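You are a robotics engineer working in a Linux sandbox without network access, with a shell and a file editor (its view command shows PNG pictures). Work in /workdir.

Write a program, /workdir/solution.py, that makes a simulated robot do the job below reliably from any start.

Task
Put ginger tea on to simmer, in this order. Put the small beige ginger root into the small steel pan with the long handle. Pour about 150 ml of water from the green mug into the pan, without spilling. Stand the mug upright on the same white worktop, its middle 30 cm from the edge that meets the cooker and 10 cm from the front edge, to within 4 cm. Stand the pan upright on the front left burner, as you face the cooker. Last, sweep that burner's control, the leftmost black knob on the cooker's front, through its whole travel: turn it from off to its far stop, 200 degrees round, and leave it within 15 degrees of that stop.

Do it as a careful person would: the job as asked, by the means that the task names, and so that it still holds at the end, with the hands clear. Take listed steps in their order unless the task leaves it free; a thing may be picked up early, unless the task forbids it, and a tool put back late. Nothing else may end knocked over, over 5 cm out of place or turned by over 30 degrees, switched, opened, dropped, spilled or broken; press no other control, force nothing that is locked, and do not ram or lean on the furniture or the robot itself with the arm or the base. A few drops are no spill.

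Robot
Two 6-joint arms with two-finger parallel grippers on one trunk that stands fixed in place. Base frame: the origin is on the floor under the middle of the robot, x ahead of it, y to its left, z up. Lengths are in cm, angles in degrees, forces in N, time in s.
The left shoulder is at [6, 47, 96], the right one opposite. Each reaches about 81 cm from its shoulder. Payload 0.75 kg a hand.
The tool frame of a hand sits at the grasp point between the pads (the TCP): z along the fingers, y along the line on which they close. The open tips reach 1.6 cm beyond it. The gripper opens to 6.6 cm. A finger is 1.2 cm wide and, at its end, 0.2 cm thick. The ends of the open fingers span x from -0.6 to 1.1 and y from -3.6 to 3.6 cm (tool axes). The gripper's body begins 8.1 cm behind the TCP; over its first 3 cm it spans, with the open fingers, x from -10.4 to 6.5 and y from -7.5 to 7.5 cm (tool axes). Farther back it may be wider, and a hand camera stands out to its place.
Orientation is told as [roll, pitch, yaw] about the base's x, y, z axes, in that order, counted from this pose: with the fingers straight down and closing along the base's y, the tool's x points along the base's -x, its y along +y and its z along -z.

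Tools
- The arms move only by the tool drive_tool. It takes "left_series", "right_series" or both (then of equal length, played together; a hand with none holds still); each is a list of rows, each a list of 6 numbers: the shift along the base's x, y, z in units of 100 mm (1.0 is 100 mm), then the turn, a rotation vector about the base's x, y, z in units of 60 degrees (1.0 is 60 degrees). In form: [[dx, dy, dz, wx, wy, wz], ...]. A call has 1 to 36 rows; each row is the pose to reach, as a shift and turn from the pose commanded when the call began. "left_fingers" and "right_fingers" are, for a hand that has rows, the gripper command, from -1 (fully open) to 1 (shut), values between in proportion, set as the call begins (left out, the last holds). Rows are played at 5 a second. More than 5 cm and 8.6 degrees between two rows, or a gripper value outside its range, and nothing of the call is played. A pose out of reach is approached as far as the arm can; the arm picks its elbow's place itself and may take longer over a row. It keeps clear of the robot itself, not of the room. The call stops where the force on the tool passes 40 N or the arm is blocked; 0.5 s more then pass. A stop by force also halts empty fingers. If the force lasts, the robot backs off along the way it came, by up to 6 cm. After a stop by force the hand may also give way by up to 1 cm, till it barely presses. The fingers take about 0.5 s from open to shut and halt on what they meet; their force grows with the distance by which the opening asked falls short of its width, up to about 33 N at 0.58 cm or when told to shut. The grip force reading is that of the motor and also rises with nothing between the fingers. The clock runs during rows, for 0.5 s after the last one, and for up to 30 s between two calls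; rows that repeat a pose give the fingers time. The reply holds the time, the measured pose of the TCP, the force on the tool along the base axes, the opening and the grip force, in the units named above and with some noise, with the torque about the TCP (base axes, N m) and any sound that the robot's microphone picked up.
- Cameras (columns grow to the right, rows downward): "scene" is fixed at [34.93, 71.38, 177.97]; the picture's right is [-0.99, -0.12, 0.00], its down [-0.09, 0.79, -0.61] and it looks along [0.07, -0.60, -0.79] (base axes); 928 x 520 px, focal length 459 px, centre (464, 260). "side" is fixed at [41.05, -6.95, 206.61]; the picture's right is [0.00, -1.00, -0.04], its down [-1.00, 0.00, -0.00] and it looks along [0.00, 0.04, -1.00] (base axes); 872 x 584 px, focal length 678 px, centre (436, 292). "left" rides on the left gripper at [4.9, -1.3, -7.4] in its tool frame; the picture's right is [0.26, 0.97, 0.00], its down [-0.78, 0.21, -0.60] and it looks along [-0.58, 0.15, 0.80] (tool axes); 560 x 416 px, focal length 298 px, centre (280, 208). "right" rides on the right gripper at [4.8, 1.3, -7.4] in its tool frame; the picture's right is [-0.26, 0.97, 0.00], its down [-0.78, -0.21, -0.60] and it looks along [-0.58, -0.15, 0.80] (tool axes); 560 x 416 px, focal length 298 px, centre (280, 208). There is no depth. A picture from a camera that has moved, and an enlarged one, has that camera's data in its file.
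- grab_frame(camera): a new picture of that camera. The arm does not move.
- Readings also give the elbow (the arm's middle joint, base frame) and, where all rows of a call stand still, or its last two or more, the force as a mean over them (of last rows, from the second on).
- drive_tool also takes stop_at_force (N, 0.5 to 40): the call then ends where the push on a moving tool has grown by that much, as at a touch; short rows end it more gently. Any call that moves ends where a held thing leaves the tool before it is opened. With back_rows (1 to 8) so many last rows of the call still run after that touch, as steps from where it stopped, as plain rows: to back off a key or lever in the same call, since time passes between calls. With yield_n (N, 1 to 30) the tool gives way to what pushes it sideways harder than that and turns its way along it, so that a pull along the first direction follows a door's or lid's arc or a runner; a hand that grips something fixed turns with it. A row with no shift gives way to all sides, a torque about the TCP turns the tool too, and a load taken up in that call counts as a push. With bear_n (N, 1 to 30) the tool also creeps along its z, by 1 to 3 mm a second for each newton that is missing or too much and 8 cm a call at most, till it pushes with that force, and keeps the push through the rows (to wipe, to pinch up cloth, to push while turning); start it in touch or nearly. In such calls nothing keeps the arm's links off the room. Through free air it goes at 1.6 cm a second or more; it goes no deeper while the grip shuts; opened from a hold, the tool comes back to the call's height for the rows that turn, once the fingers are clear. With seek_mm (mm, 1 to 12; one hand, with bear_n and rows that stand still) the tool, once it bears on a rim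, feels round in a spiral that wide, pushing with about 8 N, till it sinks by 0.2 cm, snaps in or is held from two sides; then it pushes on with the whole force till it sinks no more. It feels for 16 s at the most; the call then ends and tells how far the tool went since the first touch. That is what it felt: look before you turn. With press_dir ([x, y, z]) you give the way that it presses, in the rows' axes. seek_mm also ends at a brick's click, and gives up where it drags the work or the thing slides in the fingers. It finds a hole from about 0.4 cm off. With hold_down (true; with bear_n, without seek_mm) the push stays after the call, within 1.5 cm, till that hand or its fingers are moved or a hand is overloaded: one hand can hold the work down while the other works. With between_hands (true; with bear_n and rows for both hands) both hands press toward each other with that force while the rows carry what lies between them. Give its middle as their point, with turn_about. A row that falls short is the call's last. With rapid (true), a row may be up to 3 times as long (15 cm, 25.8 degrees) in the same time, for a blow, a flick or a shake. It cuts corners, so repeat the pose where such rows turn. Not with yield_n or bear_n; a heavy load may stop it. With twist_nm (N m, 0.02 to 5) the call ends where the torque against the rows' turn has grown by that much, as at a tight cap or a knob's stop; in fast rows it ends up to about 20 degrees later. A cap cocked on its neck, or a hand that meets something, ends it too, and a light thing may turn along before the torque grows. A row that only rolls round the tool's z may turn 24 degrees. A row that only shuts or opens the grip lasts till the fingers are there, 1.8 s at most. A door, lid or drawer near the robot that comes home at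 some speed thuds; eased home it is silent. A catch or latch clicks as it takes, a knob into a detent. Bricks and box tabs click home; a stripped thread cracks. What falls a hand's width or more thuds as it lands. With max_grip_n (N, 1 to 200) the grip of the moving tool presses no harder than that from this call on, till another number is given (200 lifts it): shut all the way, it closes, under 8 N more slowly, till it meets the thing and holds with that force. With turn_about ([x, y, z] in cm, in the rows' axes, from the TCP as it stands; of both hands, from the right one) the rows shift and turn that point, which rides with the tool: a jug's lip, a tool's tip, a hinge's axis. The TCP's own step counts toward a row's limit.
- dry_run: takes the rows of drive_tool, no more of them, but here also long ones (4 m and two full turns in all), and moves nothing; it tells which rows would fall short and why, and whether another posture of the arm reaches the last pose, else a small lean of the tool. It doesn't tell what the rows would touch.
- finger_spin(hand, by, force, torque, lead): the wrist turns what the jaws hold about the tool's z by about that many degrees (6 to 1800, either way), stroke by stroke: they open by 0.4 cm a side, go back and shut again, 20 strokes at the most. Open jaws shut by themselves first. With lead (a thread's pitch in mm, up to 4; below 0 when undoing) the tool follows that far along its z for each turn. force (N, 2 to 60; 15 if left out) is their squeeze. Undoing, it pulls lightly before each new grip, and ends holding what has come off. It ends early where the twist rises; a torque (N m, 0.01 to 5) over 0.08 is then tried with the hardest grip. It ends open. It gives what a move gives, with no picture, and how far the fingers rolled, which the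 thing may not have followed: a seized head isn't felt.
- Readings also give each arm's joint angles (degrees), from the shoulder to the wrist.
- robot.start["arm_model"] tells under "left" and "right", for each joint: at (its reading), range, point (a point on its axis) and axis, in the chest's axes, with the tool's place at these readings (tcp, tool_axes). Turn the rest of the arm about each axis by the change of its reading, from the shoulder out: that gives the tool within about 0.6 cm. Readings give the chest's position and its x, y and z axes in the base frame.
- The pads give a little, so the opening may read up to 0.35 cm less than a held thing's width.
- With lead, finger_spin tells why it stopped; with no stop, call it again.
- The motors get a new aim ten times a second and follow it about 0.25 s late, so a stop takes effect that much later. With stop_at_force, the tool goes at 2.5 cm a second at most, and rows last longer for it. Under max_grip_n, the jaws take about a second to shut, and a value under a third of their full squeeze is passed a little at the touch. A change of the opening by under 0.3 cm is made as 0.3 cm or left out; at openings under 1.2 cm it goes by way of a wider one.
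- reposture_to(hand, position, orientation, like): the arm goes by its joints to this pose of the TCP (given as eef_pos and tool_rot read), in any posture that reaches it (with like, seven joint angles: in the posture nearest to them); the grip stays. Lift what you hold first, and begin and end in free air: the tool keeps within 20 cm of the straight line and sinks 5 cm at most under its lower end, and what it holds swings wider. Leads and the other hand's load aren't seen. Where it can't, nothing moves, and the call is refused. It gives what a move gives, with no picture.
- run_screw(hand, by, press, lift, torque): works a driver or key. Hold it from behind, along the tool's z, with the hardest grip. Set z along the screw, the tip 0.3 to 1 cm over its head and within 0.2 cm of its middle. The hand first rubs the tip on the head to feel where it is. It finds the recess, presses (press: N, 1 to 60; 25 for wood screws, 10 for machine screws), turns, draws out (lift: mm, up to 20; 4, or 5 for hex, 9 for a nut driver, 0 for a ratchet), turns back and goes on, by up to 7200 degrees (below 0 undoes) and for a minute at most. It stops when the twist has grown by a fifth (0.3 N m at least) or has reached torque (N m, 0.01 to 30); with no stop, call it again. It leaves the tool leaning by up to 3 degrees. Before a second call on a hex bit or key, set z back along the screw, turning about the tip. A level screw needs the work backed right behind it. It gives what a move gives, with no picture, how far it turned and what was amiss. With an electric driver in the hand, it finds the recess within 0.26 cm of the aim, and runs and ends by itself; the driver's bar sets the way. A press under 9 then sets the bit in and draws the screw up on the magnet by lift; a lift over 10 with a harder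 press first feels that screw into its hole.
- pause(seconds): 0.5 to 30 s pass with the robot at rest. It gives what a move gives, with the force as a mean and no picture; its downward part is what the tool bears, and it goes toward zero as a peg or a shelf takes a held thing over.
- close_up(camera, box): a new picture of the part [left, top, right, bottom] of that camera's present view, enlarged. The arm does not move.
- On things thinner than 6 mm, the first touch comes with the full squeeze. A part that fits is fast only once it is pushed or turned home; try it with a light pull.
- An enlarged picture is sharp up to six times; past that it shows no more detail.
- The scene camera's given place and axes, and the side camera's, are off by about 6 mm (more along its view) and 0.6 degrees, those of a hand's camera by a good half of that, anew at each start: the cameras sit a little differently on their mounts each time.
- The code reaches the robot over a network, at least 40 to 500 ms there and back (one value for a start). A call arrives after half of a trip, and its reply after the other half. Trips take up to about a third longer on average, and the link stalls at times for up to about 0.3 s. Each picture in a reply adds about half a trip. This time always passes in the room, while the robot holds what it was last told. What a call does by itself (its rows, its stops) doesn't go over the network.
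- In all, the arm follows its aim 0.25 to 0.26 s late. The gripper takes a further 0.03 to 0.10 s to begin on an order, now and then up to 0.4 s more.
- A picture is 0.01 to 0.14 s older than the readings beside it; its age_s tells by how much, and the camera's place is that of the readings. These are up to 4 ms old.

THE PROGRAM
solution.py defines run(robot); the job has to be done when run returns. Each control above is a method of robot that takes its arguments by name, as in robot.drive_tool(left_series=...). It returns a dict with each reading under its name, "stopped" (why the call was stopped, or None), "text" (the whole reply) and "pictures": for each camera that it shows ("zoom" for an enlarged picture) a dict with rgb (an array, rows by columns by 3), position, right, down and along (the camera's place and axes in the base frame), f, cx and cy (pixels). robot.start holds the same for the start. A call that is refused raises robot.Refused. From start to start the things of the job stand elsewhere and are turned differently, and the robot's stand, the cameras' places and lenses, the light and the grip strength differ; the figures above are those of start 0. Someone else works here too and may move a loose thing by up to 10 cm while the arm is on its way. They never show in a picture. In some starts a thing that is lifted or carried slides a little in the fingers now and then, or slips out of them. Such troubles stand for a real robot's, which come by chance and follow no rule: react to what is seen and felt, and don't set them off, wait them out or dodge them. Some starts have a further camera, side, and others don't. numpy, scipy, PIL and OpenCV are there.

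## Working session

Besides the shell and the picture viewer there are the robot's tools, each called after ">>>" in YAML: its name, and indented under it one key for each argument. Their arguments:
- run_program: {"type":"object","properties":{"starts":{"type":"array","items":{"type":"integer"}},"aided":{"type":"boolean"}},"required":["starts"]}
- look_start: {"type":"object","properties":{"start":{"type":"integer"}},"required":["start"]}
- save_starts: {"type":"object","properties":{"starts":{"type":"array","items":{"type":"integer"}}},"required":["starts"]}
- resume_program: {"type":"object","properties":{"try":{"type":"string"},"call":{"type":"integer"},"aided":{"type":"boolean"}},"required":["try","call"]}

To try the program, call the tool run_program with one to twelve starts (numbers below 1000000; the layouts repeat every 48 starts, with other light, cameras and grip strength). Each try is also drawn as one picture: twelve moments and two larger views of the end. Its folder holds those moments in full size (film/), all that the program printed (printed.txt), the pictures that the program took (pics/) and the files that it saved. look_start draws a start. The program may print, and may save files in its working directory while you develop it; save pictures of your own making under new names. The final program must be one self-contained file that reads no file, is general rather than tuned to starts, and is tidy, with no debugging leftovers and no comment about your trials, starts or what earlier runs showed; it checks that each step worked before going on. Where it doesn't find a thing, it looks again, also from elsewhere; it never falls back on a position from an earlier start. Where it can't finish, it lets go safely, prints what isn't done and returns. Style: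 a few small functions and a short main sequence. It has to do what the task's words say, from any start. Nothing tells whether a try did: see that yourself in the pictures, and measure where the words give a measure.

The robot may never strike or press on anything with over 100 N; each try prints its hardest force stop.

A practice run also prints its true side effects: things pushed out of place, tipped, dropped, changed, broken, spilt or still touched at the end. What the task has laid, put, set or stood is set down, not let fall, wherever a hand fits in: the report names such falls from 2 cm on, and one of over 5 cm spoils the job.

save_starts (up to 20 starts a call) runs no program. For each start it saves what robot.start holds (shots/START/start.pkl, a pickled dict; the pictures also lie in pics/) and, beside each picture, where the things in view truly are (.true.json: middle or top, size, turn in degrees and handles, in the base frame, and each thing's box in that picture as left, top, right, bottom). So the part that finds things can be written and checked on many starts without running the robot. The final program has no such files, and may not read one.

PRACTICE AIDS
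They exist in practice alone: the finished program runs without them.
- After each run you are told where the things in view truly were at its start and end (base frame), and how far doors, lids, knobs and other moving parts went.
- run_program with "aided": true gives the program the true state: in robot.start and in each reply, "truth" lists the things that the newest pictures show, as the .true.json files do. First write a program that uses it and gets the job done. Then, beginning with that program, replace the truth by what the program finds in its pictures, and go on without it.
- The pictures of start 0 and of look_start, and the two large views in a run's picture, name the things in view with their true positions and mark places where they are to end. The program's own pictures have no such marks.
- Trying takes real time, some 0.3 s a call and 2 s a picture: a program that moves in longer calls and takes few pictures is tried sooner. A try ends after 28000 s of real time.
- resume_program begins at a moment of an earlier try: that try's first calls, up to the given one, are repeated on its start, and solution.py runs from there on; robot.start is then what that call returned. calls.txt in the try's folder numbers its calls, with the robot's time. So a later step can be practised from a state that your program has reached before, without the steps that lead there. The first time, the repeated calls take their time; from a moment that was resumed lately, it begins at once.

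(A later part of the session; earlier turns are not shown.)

View /workdir/dev/a.png

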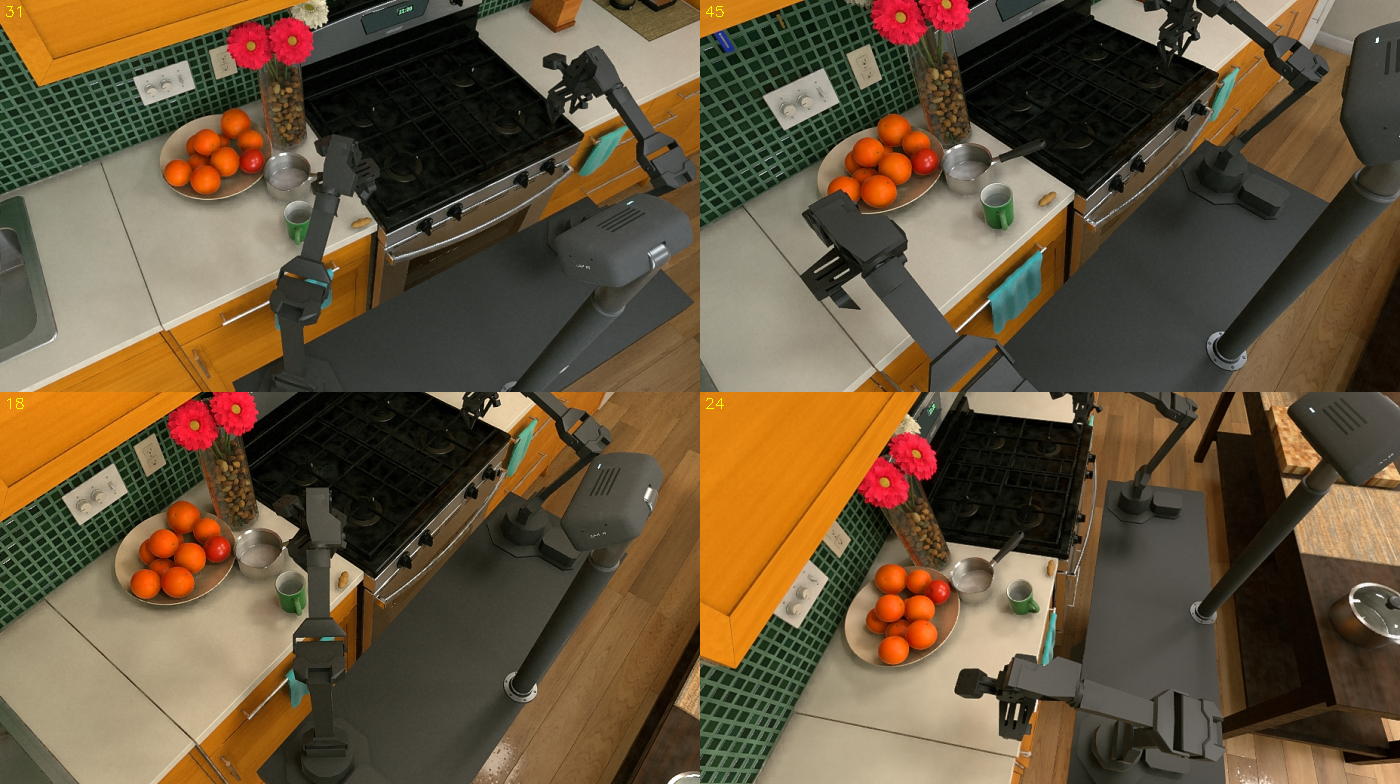

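```bash
cd /workdir; ls; ls src dev; wc src/*.py dev/*.py; nproc; free -g
```

```text
__pycache__
dev
pics
runs
shots
solution.py
src
start0
dev:
a.png
b.png
common.py
e1.py
e2.py
e3.py
e4.py
e5.py
level.py
lib0.py
list.py
list2.py
mk.sh
o1.txt
o2.txt
pv.py
t1.py
t2.py
t3.py
t4.py

src:
a_geom.py
b_view.py
c_models.py
   69   207  1690 src/a_geom.py
  220  1383 10908 src/b_view.py
   81   493  3565 src/c_models.py
   53   170  3153 dev/common.py
   18    48  1064 dev/e1.py
    7    19   261 dev/e2.py
   12    37   861 dev/e3.py
   15    35   809 dev/e4.py
   13    38   875 dev/e5.py
   56   130  2941 dev/level.py
   75   224  3898 dev/lib0.py
    9    39   636 dev/list.py
   10    37   755 dev/list2.py
   20    63  1280 dev/pv.py
    9    21   698 dev/t1.py
   13    38   720 dev/t2.py
   15    32  1012 dev/t3.py
   28    86  2002 dev/t4.py
  723  3100 37128 total
2
               total        used        free      shared  buff/cache   available
Mem:               3           0           3           0           0           3
Swap:              0           0           0
```

```bash
cd /workdir; cat src/a_geom.py src/b_view.py src/c_models.py
```

```text
"""Ginger tea: ginger into the pan, water from the mug, mug aside, pan on the burner, knob round.

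Lengths are in cm, angles in degrees, places in the robot's base frame.
"""
import copy
from collections import namedtuple

import cv2
import numpy as np
from scipy import ndimage
from scipy.spatial.transform import Rotation

X, Y, Z = np.eye(3)
FINGERS_DOWN = np.diag([-1.0, 1.0, -1.0])

WORKTOP_Z = 91.4
MUG_RADIUS, MUG_BORE, MUG_HEIGHT = 3.87, 3.5, 9.5
PAN_RADIUS, PAN_HEIGHT = 6.8, 6.9


# ---------------------------------------------------------------- geometry

def norm(v):
    return np.linalg.norm(v, axis=-1)


def unit(v):
    v = np.asarray(v, float)
    return v / norm(v)[..., None]


def heading(angle):
    """Level unit vector(s) at this angle from the base's x axis."""
    a = np.radians(angle)
    return np.stack([np.cos(a), np.sin(a), np.zeros_like(a)], -1)


def bearing(v):
    return np.degrees(np.arctan2(v[1], v[0]))


def wrap(angle):
    return (angle + 180) % 360 - 180


def turn(vector):
    """Rotation matrix of a rotation vector."""
    return Rotation.from_rotvec(vector, degrees=True).as_matrix()


def turn_of(matrix):
    return Rotation.from_matrix(matrix).as_rotvec(degrees=True)


def angle_between(a, b):
    return np.degrees(np.arccos(np.clip(unit(a) @ unit(b), -1, 1)))


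def tool_axes(along, closing):
    z = unit(along)
    y = unit(closing - z * (closing @ z))
    return np.column_stack([np.cross(y, z), y, z])


def aim(course, dip):
    """Tool axes that point along a course, dipped below level, the jaws closing level."""
    d = np.radians(dip)
    return tool_axes(heading(course) * np.cos(d) - Z * np.sin(d), heading(course + 90))


# ---------------------------------------------------------------- pictures

class View:
    """A picture with its camera; `hidden` marks the pixels that the hand's own fingers cover."""

    def __init__(self, picture):
        self.rgb = np.asarray(picture["rgb"], np.float32)
        self.eye = np.array(picture["position"], float)
        self.axes = np.array([picture[k] for k in ("right", "down", "along")], float)
        self.f, self.centre = picture["f"], np.array([picture["cx"], picture["cy"]], float)
        self.size = np.array(self.rgb.shape[1::-1])
        self.hidden = np.zeros(self.rgb.shape[:2], np.uint8)
        self.maps = {}

    def project(self, points):
        c = (points - self.eye) @ self.axes.T
        return self.centre + self.f * c[..., :2] / np.maximum(c[..., 2:], 0.05)

    def rays(self, pixels):
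        return unit((pixels - self.centre) / self.f @ self.axes[:2] + self.axes[2])

    def scale(self, points):
        """Pixels to the cm at these points."""
        return self.f / np.maximum((points - self.eye) @ self.axes[2], 1.0)

    def shows(self, pixels):
        inside = np.all((pixels > 1) & (pixels < self.size - 1), -1)
        u, v = np.moveaxis(np.clip(pixels, 0, self.size - 1).astype(int), -1, 0)
        return inside & (self.hidden[v, u] == 0)

    def read(self, quality, pixels):
        """How green, dark, ... the picture is at these pixels, for the light that falls there."""
        if quality not in self.maps:
            light = cv2.blur(self.rgb.mean(2), (61, 61)) + 25
            self.maps[quality] = QUALITIES[quality](*np.moveaxis(cv2.GaussianBlur(self.rgb, (0, 0), 0.7), -1, 0)) / light
        at = [pixels[..., 1] - 0.5, pixels[..., 0] - 0.5]
        return ndimage.map_coordinates(self.maps[quality], at, order=1, mode="nearest")

    def without_cooker(self, corner):
        """The same view with all to the right of the worktop hidden."""
        view = copy.copy(self)
        rays = self.rays(np.dstack(np.meshgrid(*(np.arange(n) + 0.5 for n in self.size))))
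        beside = self.eye[1] + rays[..., 1] * (corner[2] - self.eye[2]) / np.minimum(rays[..., 2], -1e-3)
        view.hidden = self.hidden | (beside < corner[1] + 0.8)
        return view

    def hide_fingers(self, tcp, axes, opening):
        ribs = [(1.8, -0.8, 0.8, -0.15, 0.45), (-3.5, -3.5, 2.3, 0.2, 2.7), (-5.5, -4.6, 3.1, 0.4, 3.1),
                (-7.0, -4.6, 3.0, 0.5, 3.1)]
        for side in (-1, 1):
            corners = np.array([(x, side * (opening / 2 + y), z)
                                for z, *box in ribs for x in box[:2] for y in box[2:]])
            outline = self.project(tcp + corners @ axes.T).clip(-5000, 5000).astype(np.int32)
            cv2.fillConvexPoly(self.hidden, cv2.convexHull(outline), 1)
        self.hidden = cv2.dilate(self.hidden, np.ones((9, 9), np.uint8))

    def rotate(self, rotation, pivot):
        self.eye = pivot + rotation @ (self.eye - pivot)
        self.axes = self.axes @ rotation.T


QUALITIES = {
    "green": lambda r, g, b: 3 * (g - r),
    "dark": lambda r, g, b: -0.45 * (r + g + b),
    "tan": lambda r, g, b: 2.5 * (0.8 * r - b),
    "white": lambda r, g, b: 1.3 * np.minimum(np.minimum(r, g), b),
}


def squaring_turn(view, expected, doubt):
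    """The rotation that makes the room's straight edges in a view run along the base axes."""
    grey = np.sqrt(view.rgb.mean(2) * 255).astype(np.uint8)
    found = cv2.createLineSegmentDetector().detect(grey)[0]
    if found is None:
        return expected
    ends = found.reshape(-1, 2, 2) + 0.5
    length = norm(ends[:, 1] - ends[:, 0])
    keep = (length > 12) & view.shows(ends.mean(1))
    if keep.sum() < 5:
        return expected
    rays, length = view.rays(ends[keep]) @ expected.T, length[keep]
    normals = unit(np.cross(rays[:, 0], rays[:, 1]))
    noise = np.hypot(0.5 / length, 0.004)[:, None] * np.sqrt(1 - unit(rays.sum(1)) ** 2).clip(0.2)
    doubt = np.radians(doubt)
    steps = np.linspace(-2.4, 2.4, 15) * doubt
    tries = np.stack(np.meshgrid(steps, steps, steps), -1).reshape(-1, 3)
    misses = (normals + np.cross(tries[:, None], normals)) / (noise + 0.17 * doubt)
    votes = np.exp(-0.5 * (misses ** 2).min(2)) @ np.minimum(length, 80)
    best = Rotation.from_rotvec(tries[np.argmax(votes * np.exp(-0.02 * (norm(tries) / doubt) ** 2))])
    each = np.arange(len(normals))
    for width in (4, 3, 3, 2, 1.5, 1.5, 1.5):
        n = best.apply(normals)
        axis = np.abs(n / noise).argmin(1)
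        miss = (n / noise)[each, axis]
        slope = np.cross(n, np.eye(3)[axis]) / noise[each, axis, None]
        weighted = slope.T / (1 + (miss / width) ** 2) ** 2
        step = np.linalg.solve(weighted @ slope + np.eye(3) / doubt ** 2,
                               weighted @ miss + best.as_rotvec() / doubt ** 2)
        best = Rotation.from_rotvec(-step) * best
    return best.as_matrix() @ expected


# ---------------------------------------------------------------- fitting outlines to pictures
# A pose is [x, y, z, yaw, lean about x, lean about y]. A model takes the camera's place in the
# thing's own frame and gives the edges seen from there.

Edge = namedtuple("Edge", "points inward seen quality")


def axes_of(pose):
    return turn([pose[4], pose[5], 0]) @ turn(Z * pose[3])


def pose_of(place, axes):
    swing = np.cross(Z, axes[:, 2])
    lean = swing / max(norm(swing), 1e-9) * angle_between(Z, axes[:, 2])
    return np.r_[place, bearing(turn(-lean) @ axes[:, 0]), lean[:2]]


def curve_edge(points, inward, eye, quality, seen=True):
    """An edge along a curve; the quality is higher on the side that `inward` points to."""
    across = unit(np.cross(np.gradient(points, axis=0), points - eye))
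    across *= np.where((across * inward).sum(1) < 0, -1, 1)[:, None]
    return Edge(points, across, np.broadcast_to(seen, len(points)), quality)


def bar_edges(spine, half_width, half_depth, eye, quality):
    """Both sides of a bar of oval section whose spine lies in the x-z plane."""
    along = unit(np.gradient(spine, axis=0))
    across = unit(np.cross(along, spine - eye))
    reach = np.hypot(half_width * across[:, 1], half_depth * (across * np.cross(along, Y)).sum(1))
    return [Edge(spine + s * reach[:, None] * across, -s * across, np.ones(len(spine), bool), quality)
            for s in (1, -1)]


def resample(table, count):
    table = np.array(table, float)
    at = np.linspace(0, len(table) - 1, count)
    return np.column_stack([np.interp(at, np.arange(len(table)), column) for column in table.T])


def placed_edges(view, model, pose):
    axes = axes_of(pose)
    return [Edge(pose[:3] + e.points @ axes.T, e.inward @ axes.T, e.seen, e.quality)
            for e in model((view.eye - pose[:3]) @ axes)]


def contrast(view, model, pose, shifts, margin):
    """For each shift of the pose, how plainly the picture shows the model's outline (at most 1)."""
    total, count, expected = 0, 0, 0
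    for edge in placed_edges(view, model, pose):
        points, step = edge.points[edge.seen] + shifts[:, None], margin * edge.inward[edge.seen]
        inner, outer = view.project(points + step), view.project(points - step)
        rise = view.read(edge.quality.strip("~"), inner) - view.read(edge.quality.strip("~"), outer)
        rise = 0.5 * np.tanh(np.abs(rise) * 3) if "~" in edge.quality else np.tanh(rise * 1.5)
        shown = view.shows(inner) & view.shows(outer)
        total, count, expected = total + (rise * shown).sum(1), count + shown.sum(1), expected + edge.seen.sum()
    return total / np.maximum(count, 0.6 * expected + 1e-9)


def grid(reach_x, reach_y, step):
    xs, ys = (np.arange(-int(r / step), int(r / step) + 1) * step for r in (reach_x, reach_y))
    return np.stack(np.meshgrid(xs, ys, [0.0]), -1).reshape(-1, 3)


def candidates(view, model, pose, shifts, yaws, margin, count):
    """The best few, well apart, of all these shifts and turns of a pose."""
    poses = [pose + np.r_[0, 0, 0, yaw, 0, 0] for yaw in yaws]
    scores = np.array([contrast(view, model, p, shifts, margin) for p in poses])
    found = []
    for _ in range(count):
        i, j = np.unravel_index(scores.argmax(), scores.shape)
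        found.append(poses[i] + np.r_[shifts[j], 0, 0, 0])
        scores[:, norm(shifts - shifts[j]) < 1.5] = -1
    return found


def search(view, model, pose, shifts, yaws, margin):
    return candidates(view, model, pose, shifts, yaws, margin, 1)[0]


def edge_offsets(view, edge, reach):
    """How far inward of each point of an edge the picture has a step, and how clear that is."""
    offsets = np.linspace(-1.5, 1.5, 31) * reach
    pixels = view.project(edge.points[:, None] + offsets[:, None] * edge.inward[:, None])
    profile = view.read(edge.quality.strip("~"), pixels)
    width = np.clip(1.0 / np.median(view.scale(edge.points)) / (0.1 * reach), 1.2, 4)
    rise = ndimage.gaussian_filter1d(profile, width, order=1, mode="nearest") * width * 2.5
    rise = np.abs(rise) if "~" in edge.quality else rise
    peak = (rise * np.exp(-0.5 * (offsets / reach) ** 2))[:, 2:-2].argmax(1) + 2
    before, at, after = (rise[np.arange(len(peak)), peak + k] for k in (-1, 0, 1))
    exact = peak + np.clip(0.5 * (after - before) / np.maximum(2 * at - before - after, 1e-6), -1, 1)
    clear = np.clip((at - 0.05) / 0.15, 0, 1)
    return (exact - 15) * 0.1 * reach, clear, edge.seen & view.shows(pixels[:, 10:21]).all(1)


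def fit(views, model, pose, doubt, reach=0.8):
    """Settles a pose on the edges in the views. Gives it with the share of the outline that agrees."""
    start, doubt = np.array(pose, float), np.array(doubt, float)
    pose, free = start.copy(), np.flatnonzero(doubt)
    for reach in reach * np.array([1, 1, 0.7, 0.5, 0.35, 0.25, 0.25]):
        slopes, misses, weights, counted = [], [], [], []
        for view in views:
            edges = placed_edges(view, model, pose)
            nudged = [placed_edges(view, model, pose + 0.01 * np.eye(6)[k]) for k in free]
            for i, edge in enumerate(edges):
                near = max(reach, 2 / np.median(view.scale(edge.points)))
                miss, clear, shown = edge_offsets(view, edge, near)
                slopes.append(np.column_stack([((n[i].points - edge.points) * edge.inward).sum(1) * 100
                                               for n in nudged]))
                misses.append(miss)
                weights.append(clear * shown / (1 + (2 * miss / near) ** 2) ** 2)
                counted.append(shown)
        slope, miss, weight = np.vstack(slopes), np.concatenate(misses), np.concatenate(weights)
        weighted, prior = slope.T * weight / 0.15 ** 2, 1 / doubt[free] ** 2
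        pose[free] += np.linalg.solve(weighted @ slope + np.diag(prior),
                                      weighted @ miss - prior * (pose - start)[free])
    return pose, weight.sum() / max(np.concatenate(counted).sum(), 0.3 * len(weight))


# ---------------------------------------------------------------- the things' shapes

MUG_EAR = resample([(4.3, 0, 7.7), (5.3, 0, 8.05), (6.3, 0, 7.75), (6.95, 0, 6.8), (7.15, 0, 5.5),
                    (6.75, 0, 4.1), (6.0, 0, 3.0), (5.2, 0, 2.3), (4.3, 0, 1.95)], 17)
PAN_GRIP = resample([(9.4, 0, 5.5, 1.2), (11, 0, 5.95, 1.15), (13, 0, 6.5, 1.33), (15, 0, 7.1, 1.48),
                     (17, 0, 7.65, 1.52), (19, 0, 8.2, 1.5), (20.3, 0, 8.55, 1.4)], 22)


def before_cylinder(points, eye, radius, height):
    """Which points have an upright cylinder on their line of sight, before or behind them."""
    ray = points - eye
    nearest = -(ray[:, :2] @ eye[:2]) / (ray[:, :2] ** 2).sum(1)
    rise = np.where(np.abs(ray[:, 2]) < 1e-6, 1e-6, ray[:, 2])
    ends = np.sort(np.column_stack([-eye[2] / rise, (height - eye[2]) / rise]), 1)
    t = np.clip(nearest, ends[:, 0], ends[:, 1])
    return norm(eye[:2] + t[:, None] * ray[:, :2]) < radius


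def mug_body(eye):
    facing = bearing(eye)
    half = np.degrees(np.arccos(MUG_RADIUS / max(norm(eye[:2]), MUG_RADIUS + 0.1)))
    heights = np.linspace(1, MUG_HEIGHT - 0.5, 14)[:, None] * Z
    edges = [curve_edge(MUG_RADIUS * heading(a) + heights, -heading(a), eye, "green")
             for a in (facing - half, facing + half)]
    front = heading(facing + np.linspace(-0.9, 0.9, 20) * half)
    edges.append(curve_edge(3.8 * front + 0.35 * Z, Z, eye, "green"))
    if eye[2] > MUG_HEIGHT + 1.5:
        around = heading(facing + np.linspace(-180, 180, 36, endpoint=False))
        edges.append(curve_edge(3.75 * around + MUG_HEIGHT * Z, around, eye, "green"))
    else:
        edges.append(curve_edge(3.85 * front + (MUG_HEIGHT - 0.05) * Z, -Z, eye, "green"))
    return edges


def mug_ear(eye):
    return [e._replace(seen=~before_cylinder(e.points, eye, MUG_RADIUS + 0.2, MUG_HEIGHT))
            for e in bar_edges(MUG_EAR, 0.75, 0.45, eye, "green")]


def mug_model(eye):
    return mug_body(eye) + mug_ear(eye)


def pan_handle(eye):
    edges = bar_edges(PAN_GRIP[:, :3], PAN_GRIP[:, 3], 1.05, eye, "dark")
    arc = np.radians(np.linspace(20, 160, 6))
    root = np.column_stack([9.1 - 0.25 * np.sin(arc), 1.1 * np.cos(arc), 5.4 + 0.9 * np.sin(arc)])
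    return edges + [curve_edge(root, X, eye, "dark")]


def pan_bowl(eye, spout=0.0):
    angles = np.linspace(-180, 180, 48, endpoint=False)
    spout = spout * np.exp(-((angles + 90) / 17) ** 2)
    rim = (PAN_RADIUS + spout)[:, None] * heading(angles) + PAN_HEIGHT * Z
    far = heading(bearing(eye) + 180 + np.linspace(-70, 70, 16))
    floor = 6.1 * far + 0.5 * Z
    at_rim = floor + (eye - floor) * (PAN_HEIGHT - 0.5) / max(eye[2] - 0.5, 0.1)
    return [curve_edge(rim, -heading(angles), eye, "~dark"),
            curve_edge(floor, Z, eye, "~dark", norm(at_rim[:, :2]) < 6)]


def pan_model(eye):
    return pan_handle(eye) + pan_bowl(eye, spout=0.85)


def ginger_model(eye):
    around = heading(np.linspace(0, 360, 28, endpoint=False))
    radii, centre = np.array([3.2, 1.35, 1.05]), 1.05 * Z
    towards = unit((eye - centre) / radii)
    side = unit(np.cross(towards, X + 0.01 * Y))
    ring = around[:, :1] * side + around[:, 1:2] * np.cross(towards, side)
    return [curve_edge(centre + ring * radii, -ring * radii, eye, "tan")]


def corner_model(eye):
    """The worktop's corner between its front edge and the cooker."""
    run = np.linspace(1, 32, 32)[:, None]
    slab = 2.9 * Z * (eye[0] < 0)
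    return [curve_edge(run * X + 0.4 * Y, Y, eye, "white"), curve_edge(run * Y - slab, X + Z * (eye[0] < 0), eye, "white")]
```

```bash
cd /workdir; cat dev/lib0.py dev/common.py dev/pv.py dev/t4.py dev/mk.sh; cat dev/e5.py
```

```text
import numpy as np, cv2, json, pickle, time
from scipy.spatial.transform import Rotation as Rot
from PIL import Image
np.set_printoptions(precision=2,suppress=True,linewidth=200)
R0=np.diag([-1.,1.,-1.])
def unit(v):
    v=np.asarray(v,float); return v/np.linalg.norm(v)
def rot(axis,deg): return Rot.from_rotvec(unit(axis)*np.radians(deg)).as_matrix()
def frame(z,y):
    z=unit(z); y=np.asarray(y,float); y=unit(y-z*(y@z)); return np.column_stack([np.cross(y,z),y,z])
def rpy(R): return Rot.from_matrix(R@R0.T).as_euler('xyz',degrees=True)
def from_rpy(a): return Rot.from_euler('xyz',a,degrees=True).as_matrix()@R0
class Bot:
    def __init__(s,robot):
        s.r=robot; s.last=dict(robot.start); s.n=0
    def upd(s,rep):
        s.last.update(rep); s.rep=rep; return rep
    def pose(s,h): return np.array(s.last[h+'_eef_pos'],float),from_rpy(s.last[h+'_tool_rot'])
    def show(s,h,tag=''):
        L=s.last
        print(tag,'t',L['t'],h,L[h+'_eef_pos'],L[h+'_tool_rot'],'F',L[h+'_wrist_force'],'T',L[h+'_ft_torque'],'w',L[h+'_grip_width'],L[h+'_gripper_force'],'q',L[h+'_joint angles'],'stop',L.get('stopped'))
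    def shift(s,h,d,w=(0,0,0),step=3.0,astep=7.0,hold=0,grip=None,**kw):
        d=np.asarray(d,float); w=np.asarray(w,float)
        n=max(1,int(np.ceil(max(np.linalg.norm(d)/step,np.linalg.norm(w)/astep))))
        k=int(np.ceil(n/(36-hold))); m=int(np.ceil(n/k))
        for j in range(k):
            rows=[list(map(float,np.r_[d/k/10,w/k/60]*(i+1)/m)) for i in range(m)]
            if j==k-1: rows+=[rows[-1]]*hold
            a={h+'_series':rows}
            if grip is not None: a[h+'_fingers']=grip
            rep=s.upd(s.r.drive_tool(**a,**kw))
            if rep['stopped']: print('STOP',rep['stopped']); break
        return rep
    def go(s,h,p=None,R=None,fix=0,**kw):
        for i in range(1+fix):
            p0,Rc=s.pose(h)
            d=np.zeros(3) if p is None else np.asarray(p,float)-p0
            w=np.zeros(3) if R is None else Rot.from_matrix(R@Rc.T).as_rotvec(degrees=True)
            rep=s.shift(h,d,w,**kw)
            if rep['stopped']: break
        return rep
    def grip(s,h,g,n=4,**kw):
        return s.upd(s.r.drive_tool(**{h+'_series':[[0]*6]*n,h+'_fingers':g},**kw))
    def pic(s,cam,name=None):
        rep=s.upd(s.r.grab_frame(camera=cam)); p=rep['pictures'][cam]
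        if name: s.save(p,name)
        return p
    def zoom(s,cam,box,name=None):
        rep=s.upd(s.r.close_up(camera=cam,box=[int(round(b)) for b in box])); p=rep['pictures']['zoom']
        if name: s.save(p,name)
        return p
    def save(s,p,name):
        pickle.dump({'pic':p,'state':{k:v for k,v in s.last.items() if k not in('pictures','arm_model')}},open(name+'.pkl','wb'))
        Image.fromarray(np.asarray(p['rgb'])).save(name+'.png')
    def truth(s,name):
        T=s.last['truth']
        if isinstance(T,dict): T=T.get('things',T)
        for t in T:
            if t['name']==name: return t
def proj(pic,P):
    d=np.asarray(P,float)-pic['position']; z=d@pic['along']
    return np.stack([pic['cx']+pic['f']*(d@pic['right'])/z,pic['cy']+pic['f']*(d@pic['down'])/z],-1)
def boxat(pic,P,r,aspect=1.0):
    u,v=proj(pic,P); s=r*pic['f']/((np.asarray(P,float)-pic['position'])@pic['along'])
    H,W=pic['rgb'].shape[:2]
    return [max(0,u-s*aspect),max(0,v-s),min(W,u+s*aspect),min(H,v+s)]
def az(d): return np.array([np.cos(np.radians(d)),np.sin(np.radians(d)),0])
Z=np.array([0,0,1.])
def aim(heading,pitch):
    return frame(az(heading)*np.cos(np.radians(pitch))-Z*np.sin(np.radians(pitch)),az(heading+90))
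def mugstate(b):
    t=b.truth('mug'); return np.r_[np.array(t['centre'][:2])-1.9*az(t['yaw'])[:2],91.4],t['yaw']
def brief(t): return {k:v for k,v in t.items() if k not in('name','size','box')}
def panstate(b):
    t=b.truth('milk pan'); H=np.array(t['handles'][0]); return np.r_[H[:2]-16.5*az(t['yaw'])[:2],t['foot_top_z'][0]],t['yaw']
import pickle, json, glob, os, numpy as np, cv2
from PIL import Image, ImageDraw
def load(n):
    s=pickle.load(open(f'/workdir/shots/{n}/start.pkl','rb'))
    t=json.load(open(f'/workdir/shots/{n}/pics/000_scene.true.json'))
    return s,t['things']
def th(things,name):
    r=[t for t in things if t['name']==name]
    return r[0] if r else None
def sheet(imgs,cols,path,size=None,labels=None):
    if size is None: size=(imgs[0].shape[1],imgs[0].shape[0])
    rows=(len(imgs)+cols-1)//cols
    S=np.zeros((rows*size[1],cols*size[0],3),np.uint8)
    for i,im in enumerate(imgs):
        if im.ndim==2: im=np.dstack([im]*3)
        im=cv2.resize(np.ascontiguousarray(im).astype(np.uint8),size,interpolation=cv2.INTER_AREA if im.shape[1]>size[0] else cv2.INTER_CUBIC)
        if labels: cv2.putText(im,str(labels[i]),(4,16),cv2.FONT_HERSHEY_SIMPLEX,0.5,(255,255,0),1)
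        S[(i//cols)*size[1]:(i//cols+1)*size[1],(i%cols)*size[0]:(i%cols+1)*size[0]]=im
    Image.fromarray(S).save(path)
def lp(path): return pickle.load(open(path+'.pkl','rb'))
def proj(pic,P):
    d=np.asarray(P,float)-pic['position']; z=d@pic['along']
    return np.stack([pic['cx']+pic['f']*(d@pic['right'])/z,pic['cy']+pic['f']*(d@pic['down'])/z],-1)
def rect(pic,o,a,b,ar,br,res=30,grid=1,gain=1):
    """picture on plane o+s*a+t*b ; s to the right, t up"""
    s=np.arange(ar[0],ar[1],1/res); t=np.arange(br[1],br[0],-1/res)
    P=np.asarray(o,float)+s[None,:,None]*np.asarray(a,float)+t[:,None,None]*np.asarray(b,float)
    uv=(proj(pic,P)-0.5).astype(np.float32)
    im=cv2.remap(np.ascontiguousarray(pic['rgb']),uv[...,0],uv[...,1],cv2.INTER_LINEAR)
    if gain!=1: im=(255*(im/255.)**(1/gain)).astype(np.uint8)
    if grid:
        ov=im.copy()
        for g in np.arange(np.ceil(ar[0]/grid)*grid,ar[1],grid):
            x=int(round((g-ar[0])*res)); cv2.line(ov,(x,0),(x,len(t)),(255,0,0) if abs(g)<1e-6 else (0,255,255),1); cv2.putText(im,f'{g:g}',(x+1,10),0,0.35,(255,255,0));cv2.putText(ov,f'{g:g}',(x+1,10),0,0.35,(255,255,0))
        for g in np.arange(np.ceil(br[0]/grid)*grid,br[1],grid):
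            y=int(round((br[1]-g)*res)); cv2.line(ov,(0,y),(len(s),y),(255,0,0) if abs(g)<1e-6 else (0,255,255),1); cv2.putText(im,f'{g:g}',(1,y-1),0,0.35,(255,255,0));cv2.putText(ov,f'{g:g}',(1,y-1),0,0.35,(255,255,0))
        im=cv2.addWeighted(im,0.7,ov,0.3,0)
    return im
def paste(ims,path,W=1900):
    x=y=h=0; pos=[]
    for im in ims:
        if x+im.shape[1]>W: x=0;y+=h;h=0
        pos.append((x,y)); x+=im.shape[1]+4; h=max(h,im.shape[0]+4)
    S=np.zeros((y+h,max(p[0]+im.shape[1] for p,im in zip(pos,ims)),3),np.uint8)
    for (x,y),im in zip(pos,ims): S[y:y+im.shape[0],x:x+im.shape[1]]=im if im.ndim==3 else im[...,None]
    Image.fromarray(S).save(path)
def az(d): return np.array([np.cos(np.radians(d)),np.sin(np.radians(d)),0])
Z=np.array([0,0,1.])
from scipy.spatial.transform import Rotation as Rot
R0=np.diag([-1.,1.,-1.])
def from_rpy(a): return Rot.from_euler('xyz',a,degrees=True).as_matrix()@R0
def tool(d,h): return np.array(d['state'][h+'_eef_pos']),from_rpy(d['state'][h+'_tool_rot'])
np.set_printoptions(precision=2,suppress=True,linewidth=200)
import sys; sys.path.insert(0,'/workdir/dev')
from common import *
import common
for f in sorted(glob.glob('/workdir/src/[a-y]_*.py')): exec(compile(open(f).read(),f,'exec'))
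def draw(view,model,pose,im=None,col=(255,0,255),k=1,gamma=1):
    if im is None: im=cv2.resize((255*(view.rgb/255)**gamma).astype(np.uint8),None,fx=k,fy=k,interpolation=cv2.INTER_CUBIC)
    for e in placed_edges(view,model,pose):
        px=view.project(e.points)
        for p,s in zip(px,e.seen&view.shows(px)):
            if s: cv2.circle(im,tuple(np.round((p*k-0.5)*16).astype(int)),24,col,-1,cv2.LINE_AA,4)
    return im
def crop(im,view,P,r,k=1,size=None):
    u,v=view.project(np.asarray(P,float))*k; s=int(r*view.scale(np.asarray(P,float))*k)
    out=cv2.getRectSubPix(im,(2*s,2*s),(float(u),float(v)))
    return cv2.resize(out,(size,size),interpolation=cv2.INTER_AREA) if size else out
def handview(d,h,doubt=3.0):
    v=View(d['pic']); p,R=tool(d,h); v.hide_fingers(p,R,d['state'][h+'_grip_width'])
    E=squaring_turn(v,np.eye(3),doubt); v.rotate(E,p); return v,E,p,R
def truemug(t): return np.r_[np.array(t['centre'][:2])-1.9*az(t['yaw'])[:2],t['foot_top_z'][0],t['yaw'],0,0]
def truepan(t): return np.r_[np.array(t['handles'][0][:2])-16.0*az(t['yaw'])[:2],t['foot_top_z'][0],t['yaw'],0,0]
from pv import *
import time
ALL=[]
N=sorted(int(os.path.basename(p)) for p in glob.glob('/workdir/shots/*'))
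cam=sys.argv[1]
def hide_cooker(v,c):
    import copy
    v=copy.copy(v); uu,vv=np.meshgrid(np.arange(v.size[0])+.5,np.arange(v.size[1])+.5)
    r=v.rays(np.dstack([uu,vv])); P=v.eye+r*((WORKTOP_Z-v.eye[2])/np.minimum(r[...,2],-1e-3))[...,None]
    v.hidden=v.hidden|(P[...,1]<c[1]+0.3); return v
for n in N[:int(sys.argv[2])]:
    s,T=load(n); t0=time.time()
    v=View(s['pictures'][cam]); v.rotate(squaring_turn(v,np.eye(3),0.5),v.eye)
    tc=np.r_[np.array(th(T,'left worktop')['top'])-[13,32,0],0,0,0]
    c=search(v,corner_model,np.r_[38,-5,WORKTOP_Z,0,0,0],grid(20,35,.7),[0],0.8); c,cs=fit([v],corner_model,c,[2,2,0,0,0,0])
    mid=c+[20,22,0,0,0,0]
    m=search(v,mug_body,mid,grid(19,22,.8),[0],0.7); m=search(v,mug_model,m,grid(1.2,1.2,.4),range(0,360,10),0.4); m,ms=fit([v],mug_model,m,[2,2,0,15,0,0],.6)
    w=v.without_cooker(c)
    F=[fit([w],pan_model,search(w,pan_model,q,grid(.6,.6,.3),range(0,360,4),0.35),[2,2,0,15,0,0],.5) for q in candidates(v,pan_bowl,mid+[4,0,0,0,0,0],grid(18,18,.35),[0],0.25,6)]
    k=np.argmax([f[1] for f in F]); p,ps=F[k]; sec=max([f[1] for f in F if norm(f[0][:2]-p[:2])>2]+[0])
    g=search(v,ginger_model,mid-[4,4,0,0,0,0],grid(15,17,.6),range(0,180,15),0.6); g,gs=fit([v],ginger_model,g,[2,2,0,15,0,0],.6)
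    tg=th(T,'ginger root')
    e=lambda q,t,k=360:np.r_[(q-t)[:2],(q[3]-t[3]+k/2)%k-k/2].round(1)
    R=[e(c,tc),e(m,truemug(th(T,'mug'))),e(p,truepan(th(T,'milk pan'))),e(g,np.r_[tg['centre'],tg['yaw'],0,0],180)]
    bad=[np.abs(r[:2]-R[0][:2]).max()>1.2 or abs(r[2])>8 for r in R[1:]]
    ALL.append(np.r_[np.concatenate(R),cs,ms,ps,sec,gs])
    if any(bad) or k>1: print(n,R[0][:2],round(cs,2),'m',R[1],round(ms,2),'p',R[2],round(ps,2),k,round(sec,2),'g',R[3],round(gs,2),round(time.time()-t0,1),'BAD' if any(bad) else '')
A=np.array(ALL);print('med',np.median(A,0));print('sd ',A.std(0));print('min',A.min(0));print('max',A.max(0))
#!/bin/bash
cd /workdir; cat "$@" > solution.py; python3 -m py_compile solution.py && echo built
def run(robot):
    b=Bot(robot); h='right'
    b.go('left',[28,45,118],R0)
    for i,(pitch,r) in enumerate([(15,14.8),(30,14.3),(55,10.8)]):
        m,yaw=panstate(b); R=aim(yaw+180,pitch); G=m+r*az(yaw)+(7.6+(r-16.5)*.2)*Z
        b.go(h,G+9*Z+2*az(yaw),R,grip=-1); b.go(h,G+4*Z,R,fix=1)
        b.pic(h,f'pre{i}')
        b.go(h,G,R,step=1.5,fix=1); b.show(h,'at'); b.pic(h,f'at{i}')
        b.grip(h,1); b.show(h,'gripped'); b.pic('side'); print(brief(b.truth('milk pan')))
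        b.shift(h,[0,0,7],step=1,hold=5); b.show(h,'lifted'); b.pic(h,f'l{i}')
        b.zoom('scene',boxat(robot.start['pictures']['scene'],G,16),f's{i}'); print(brief(b.truth('milk pan')))
        b.upd(robot.pause(seconds=5)); print(brief(b.truth('milk pan')))
        b.shift(h,[0,0,-7],step=1,hold=2); b.grip(h,-1); b.shift(h,7*Z+2*az(yaw)); b.pic('side'); print(brief(b.truth('milk pan')))
```

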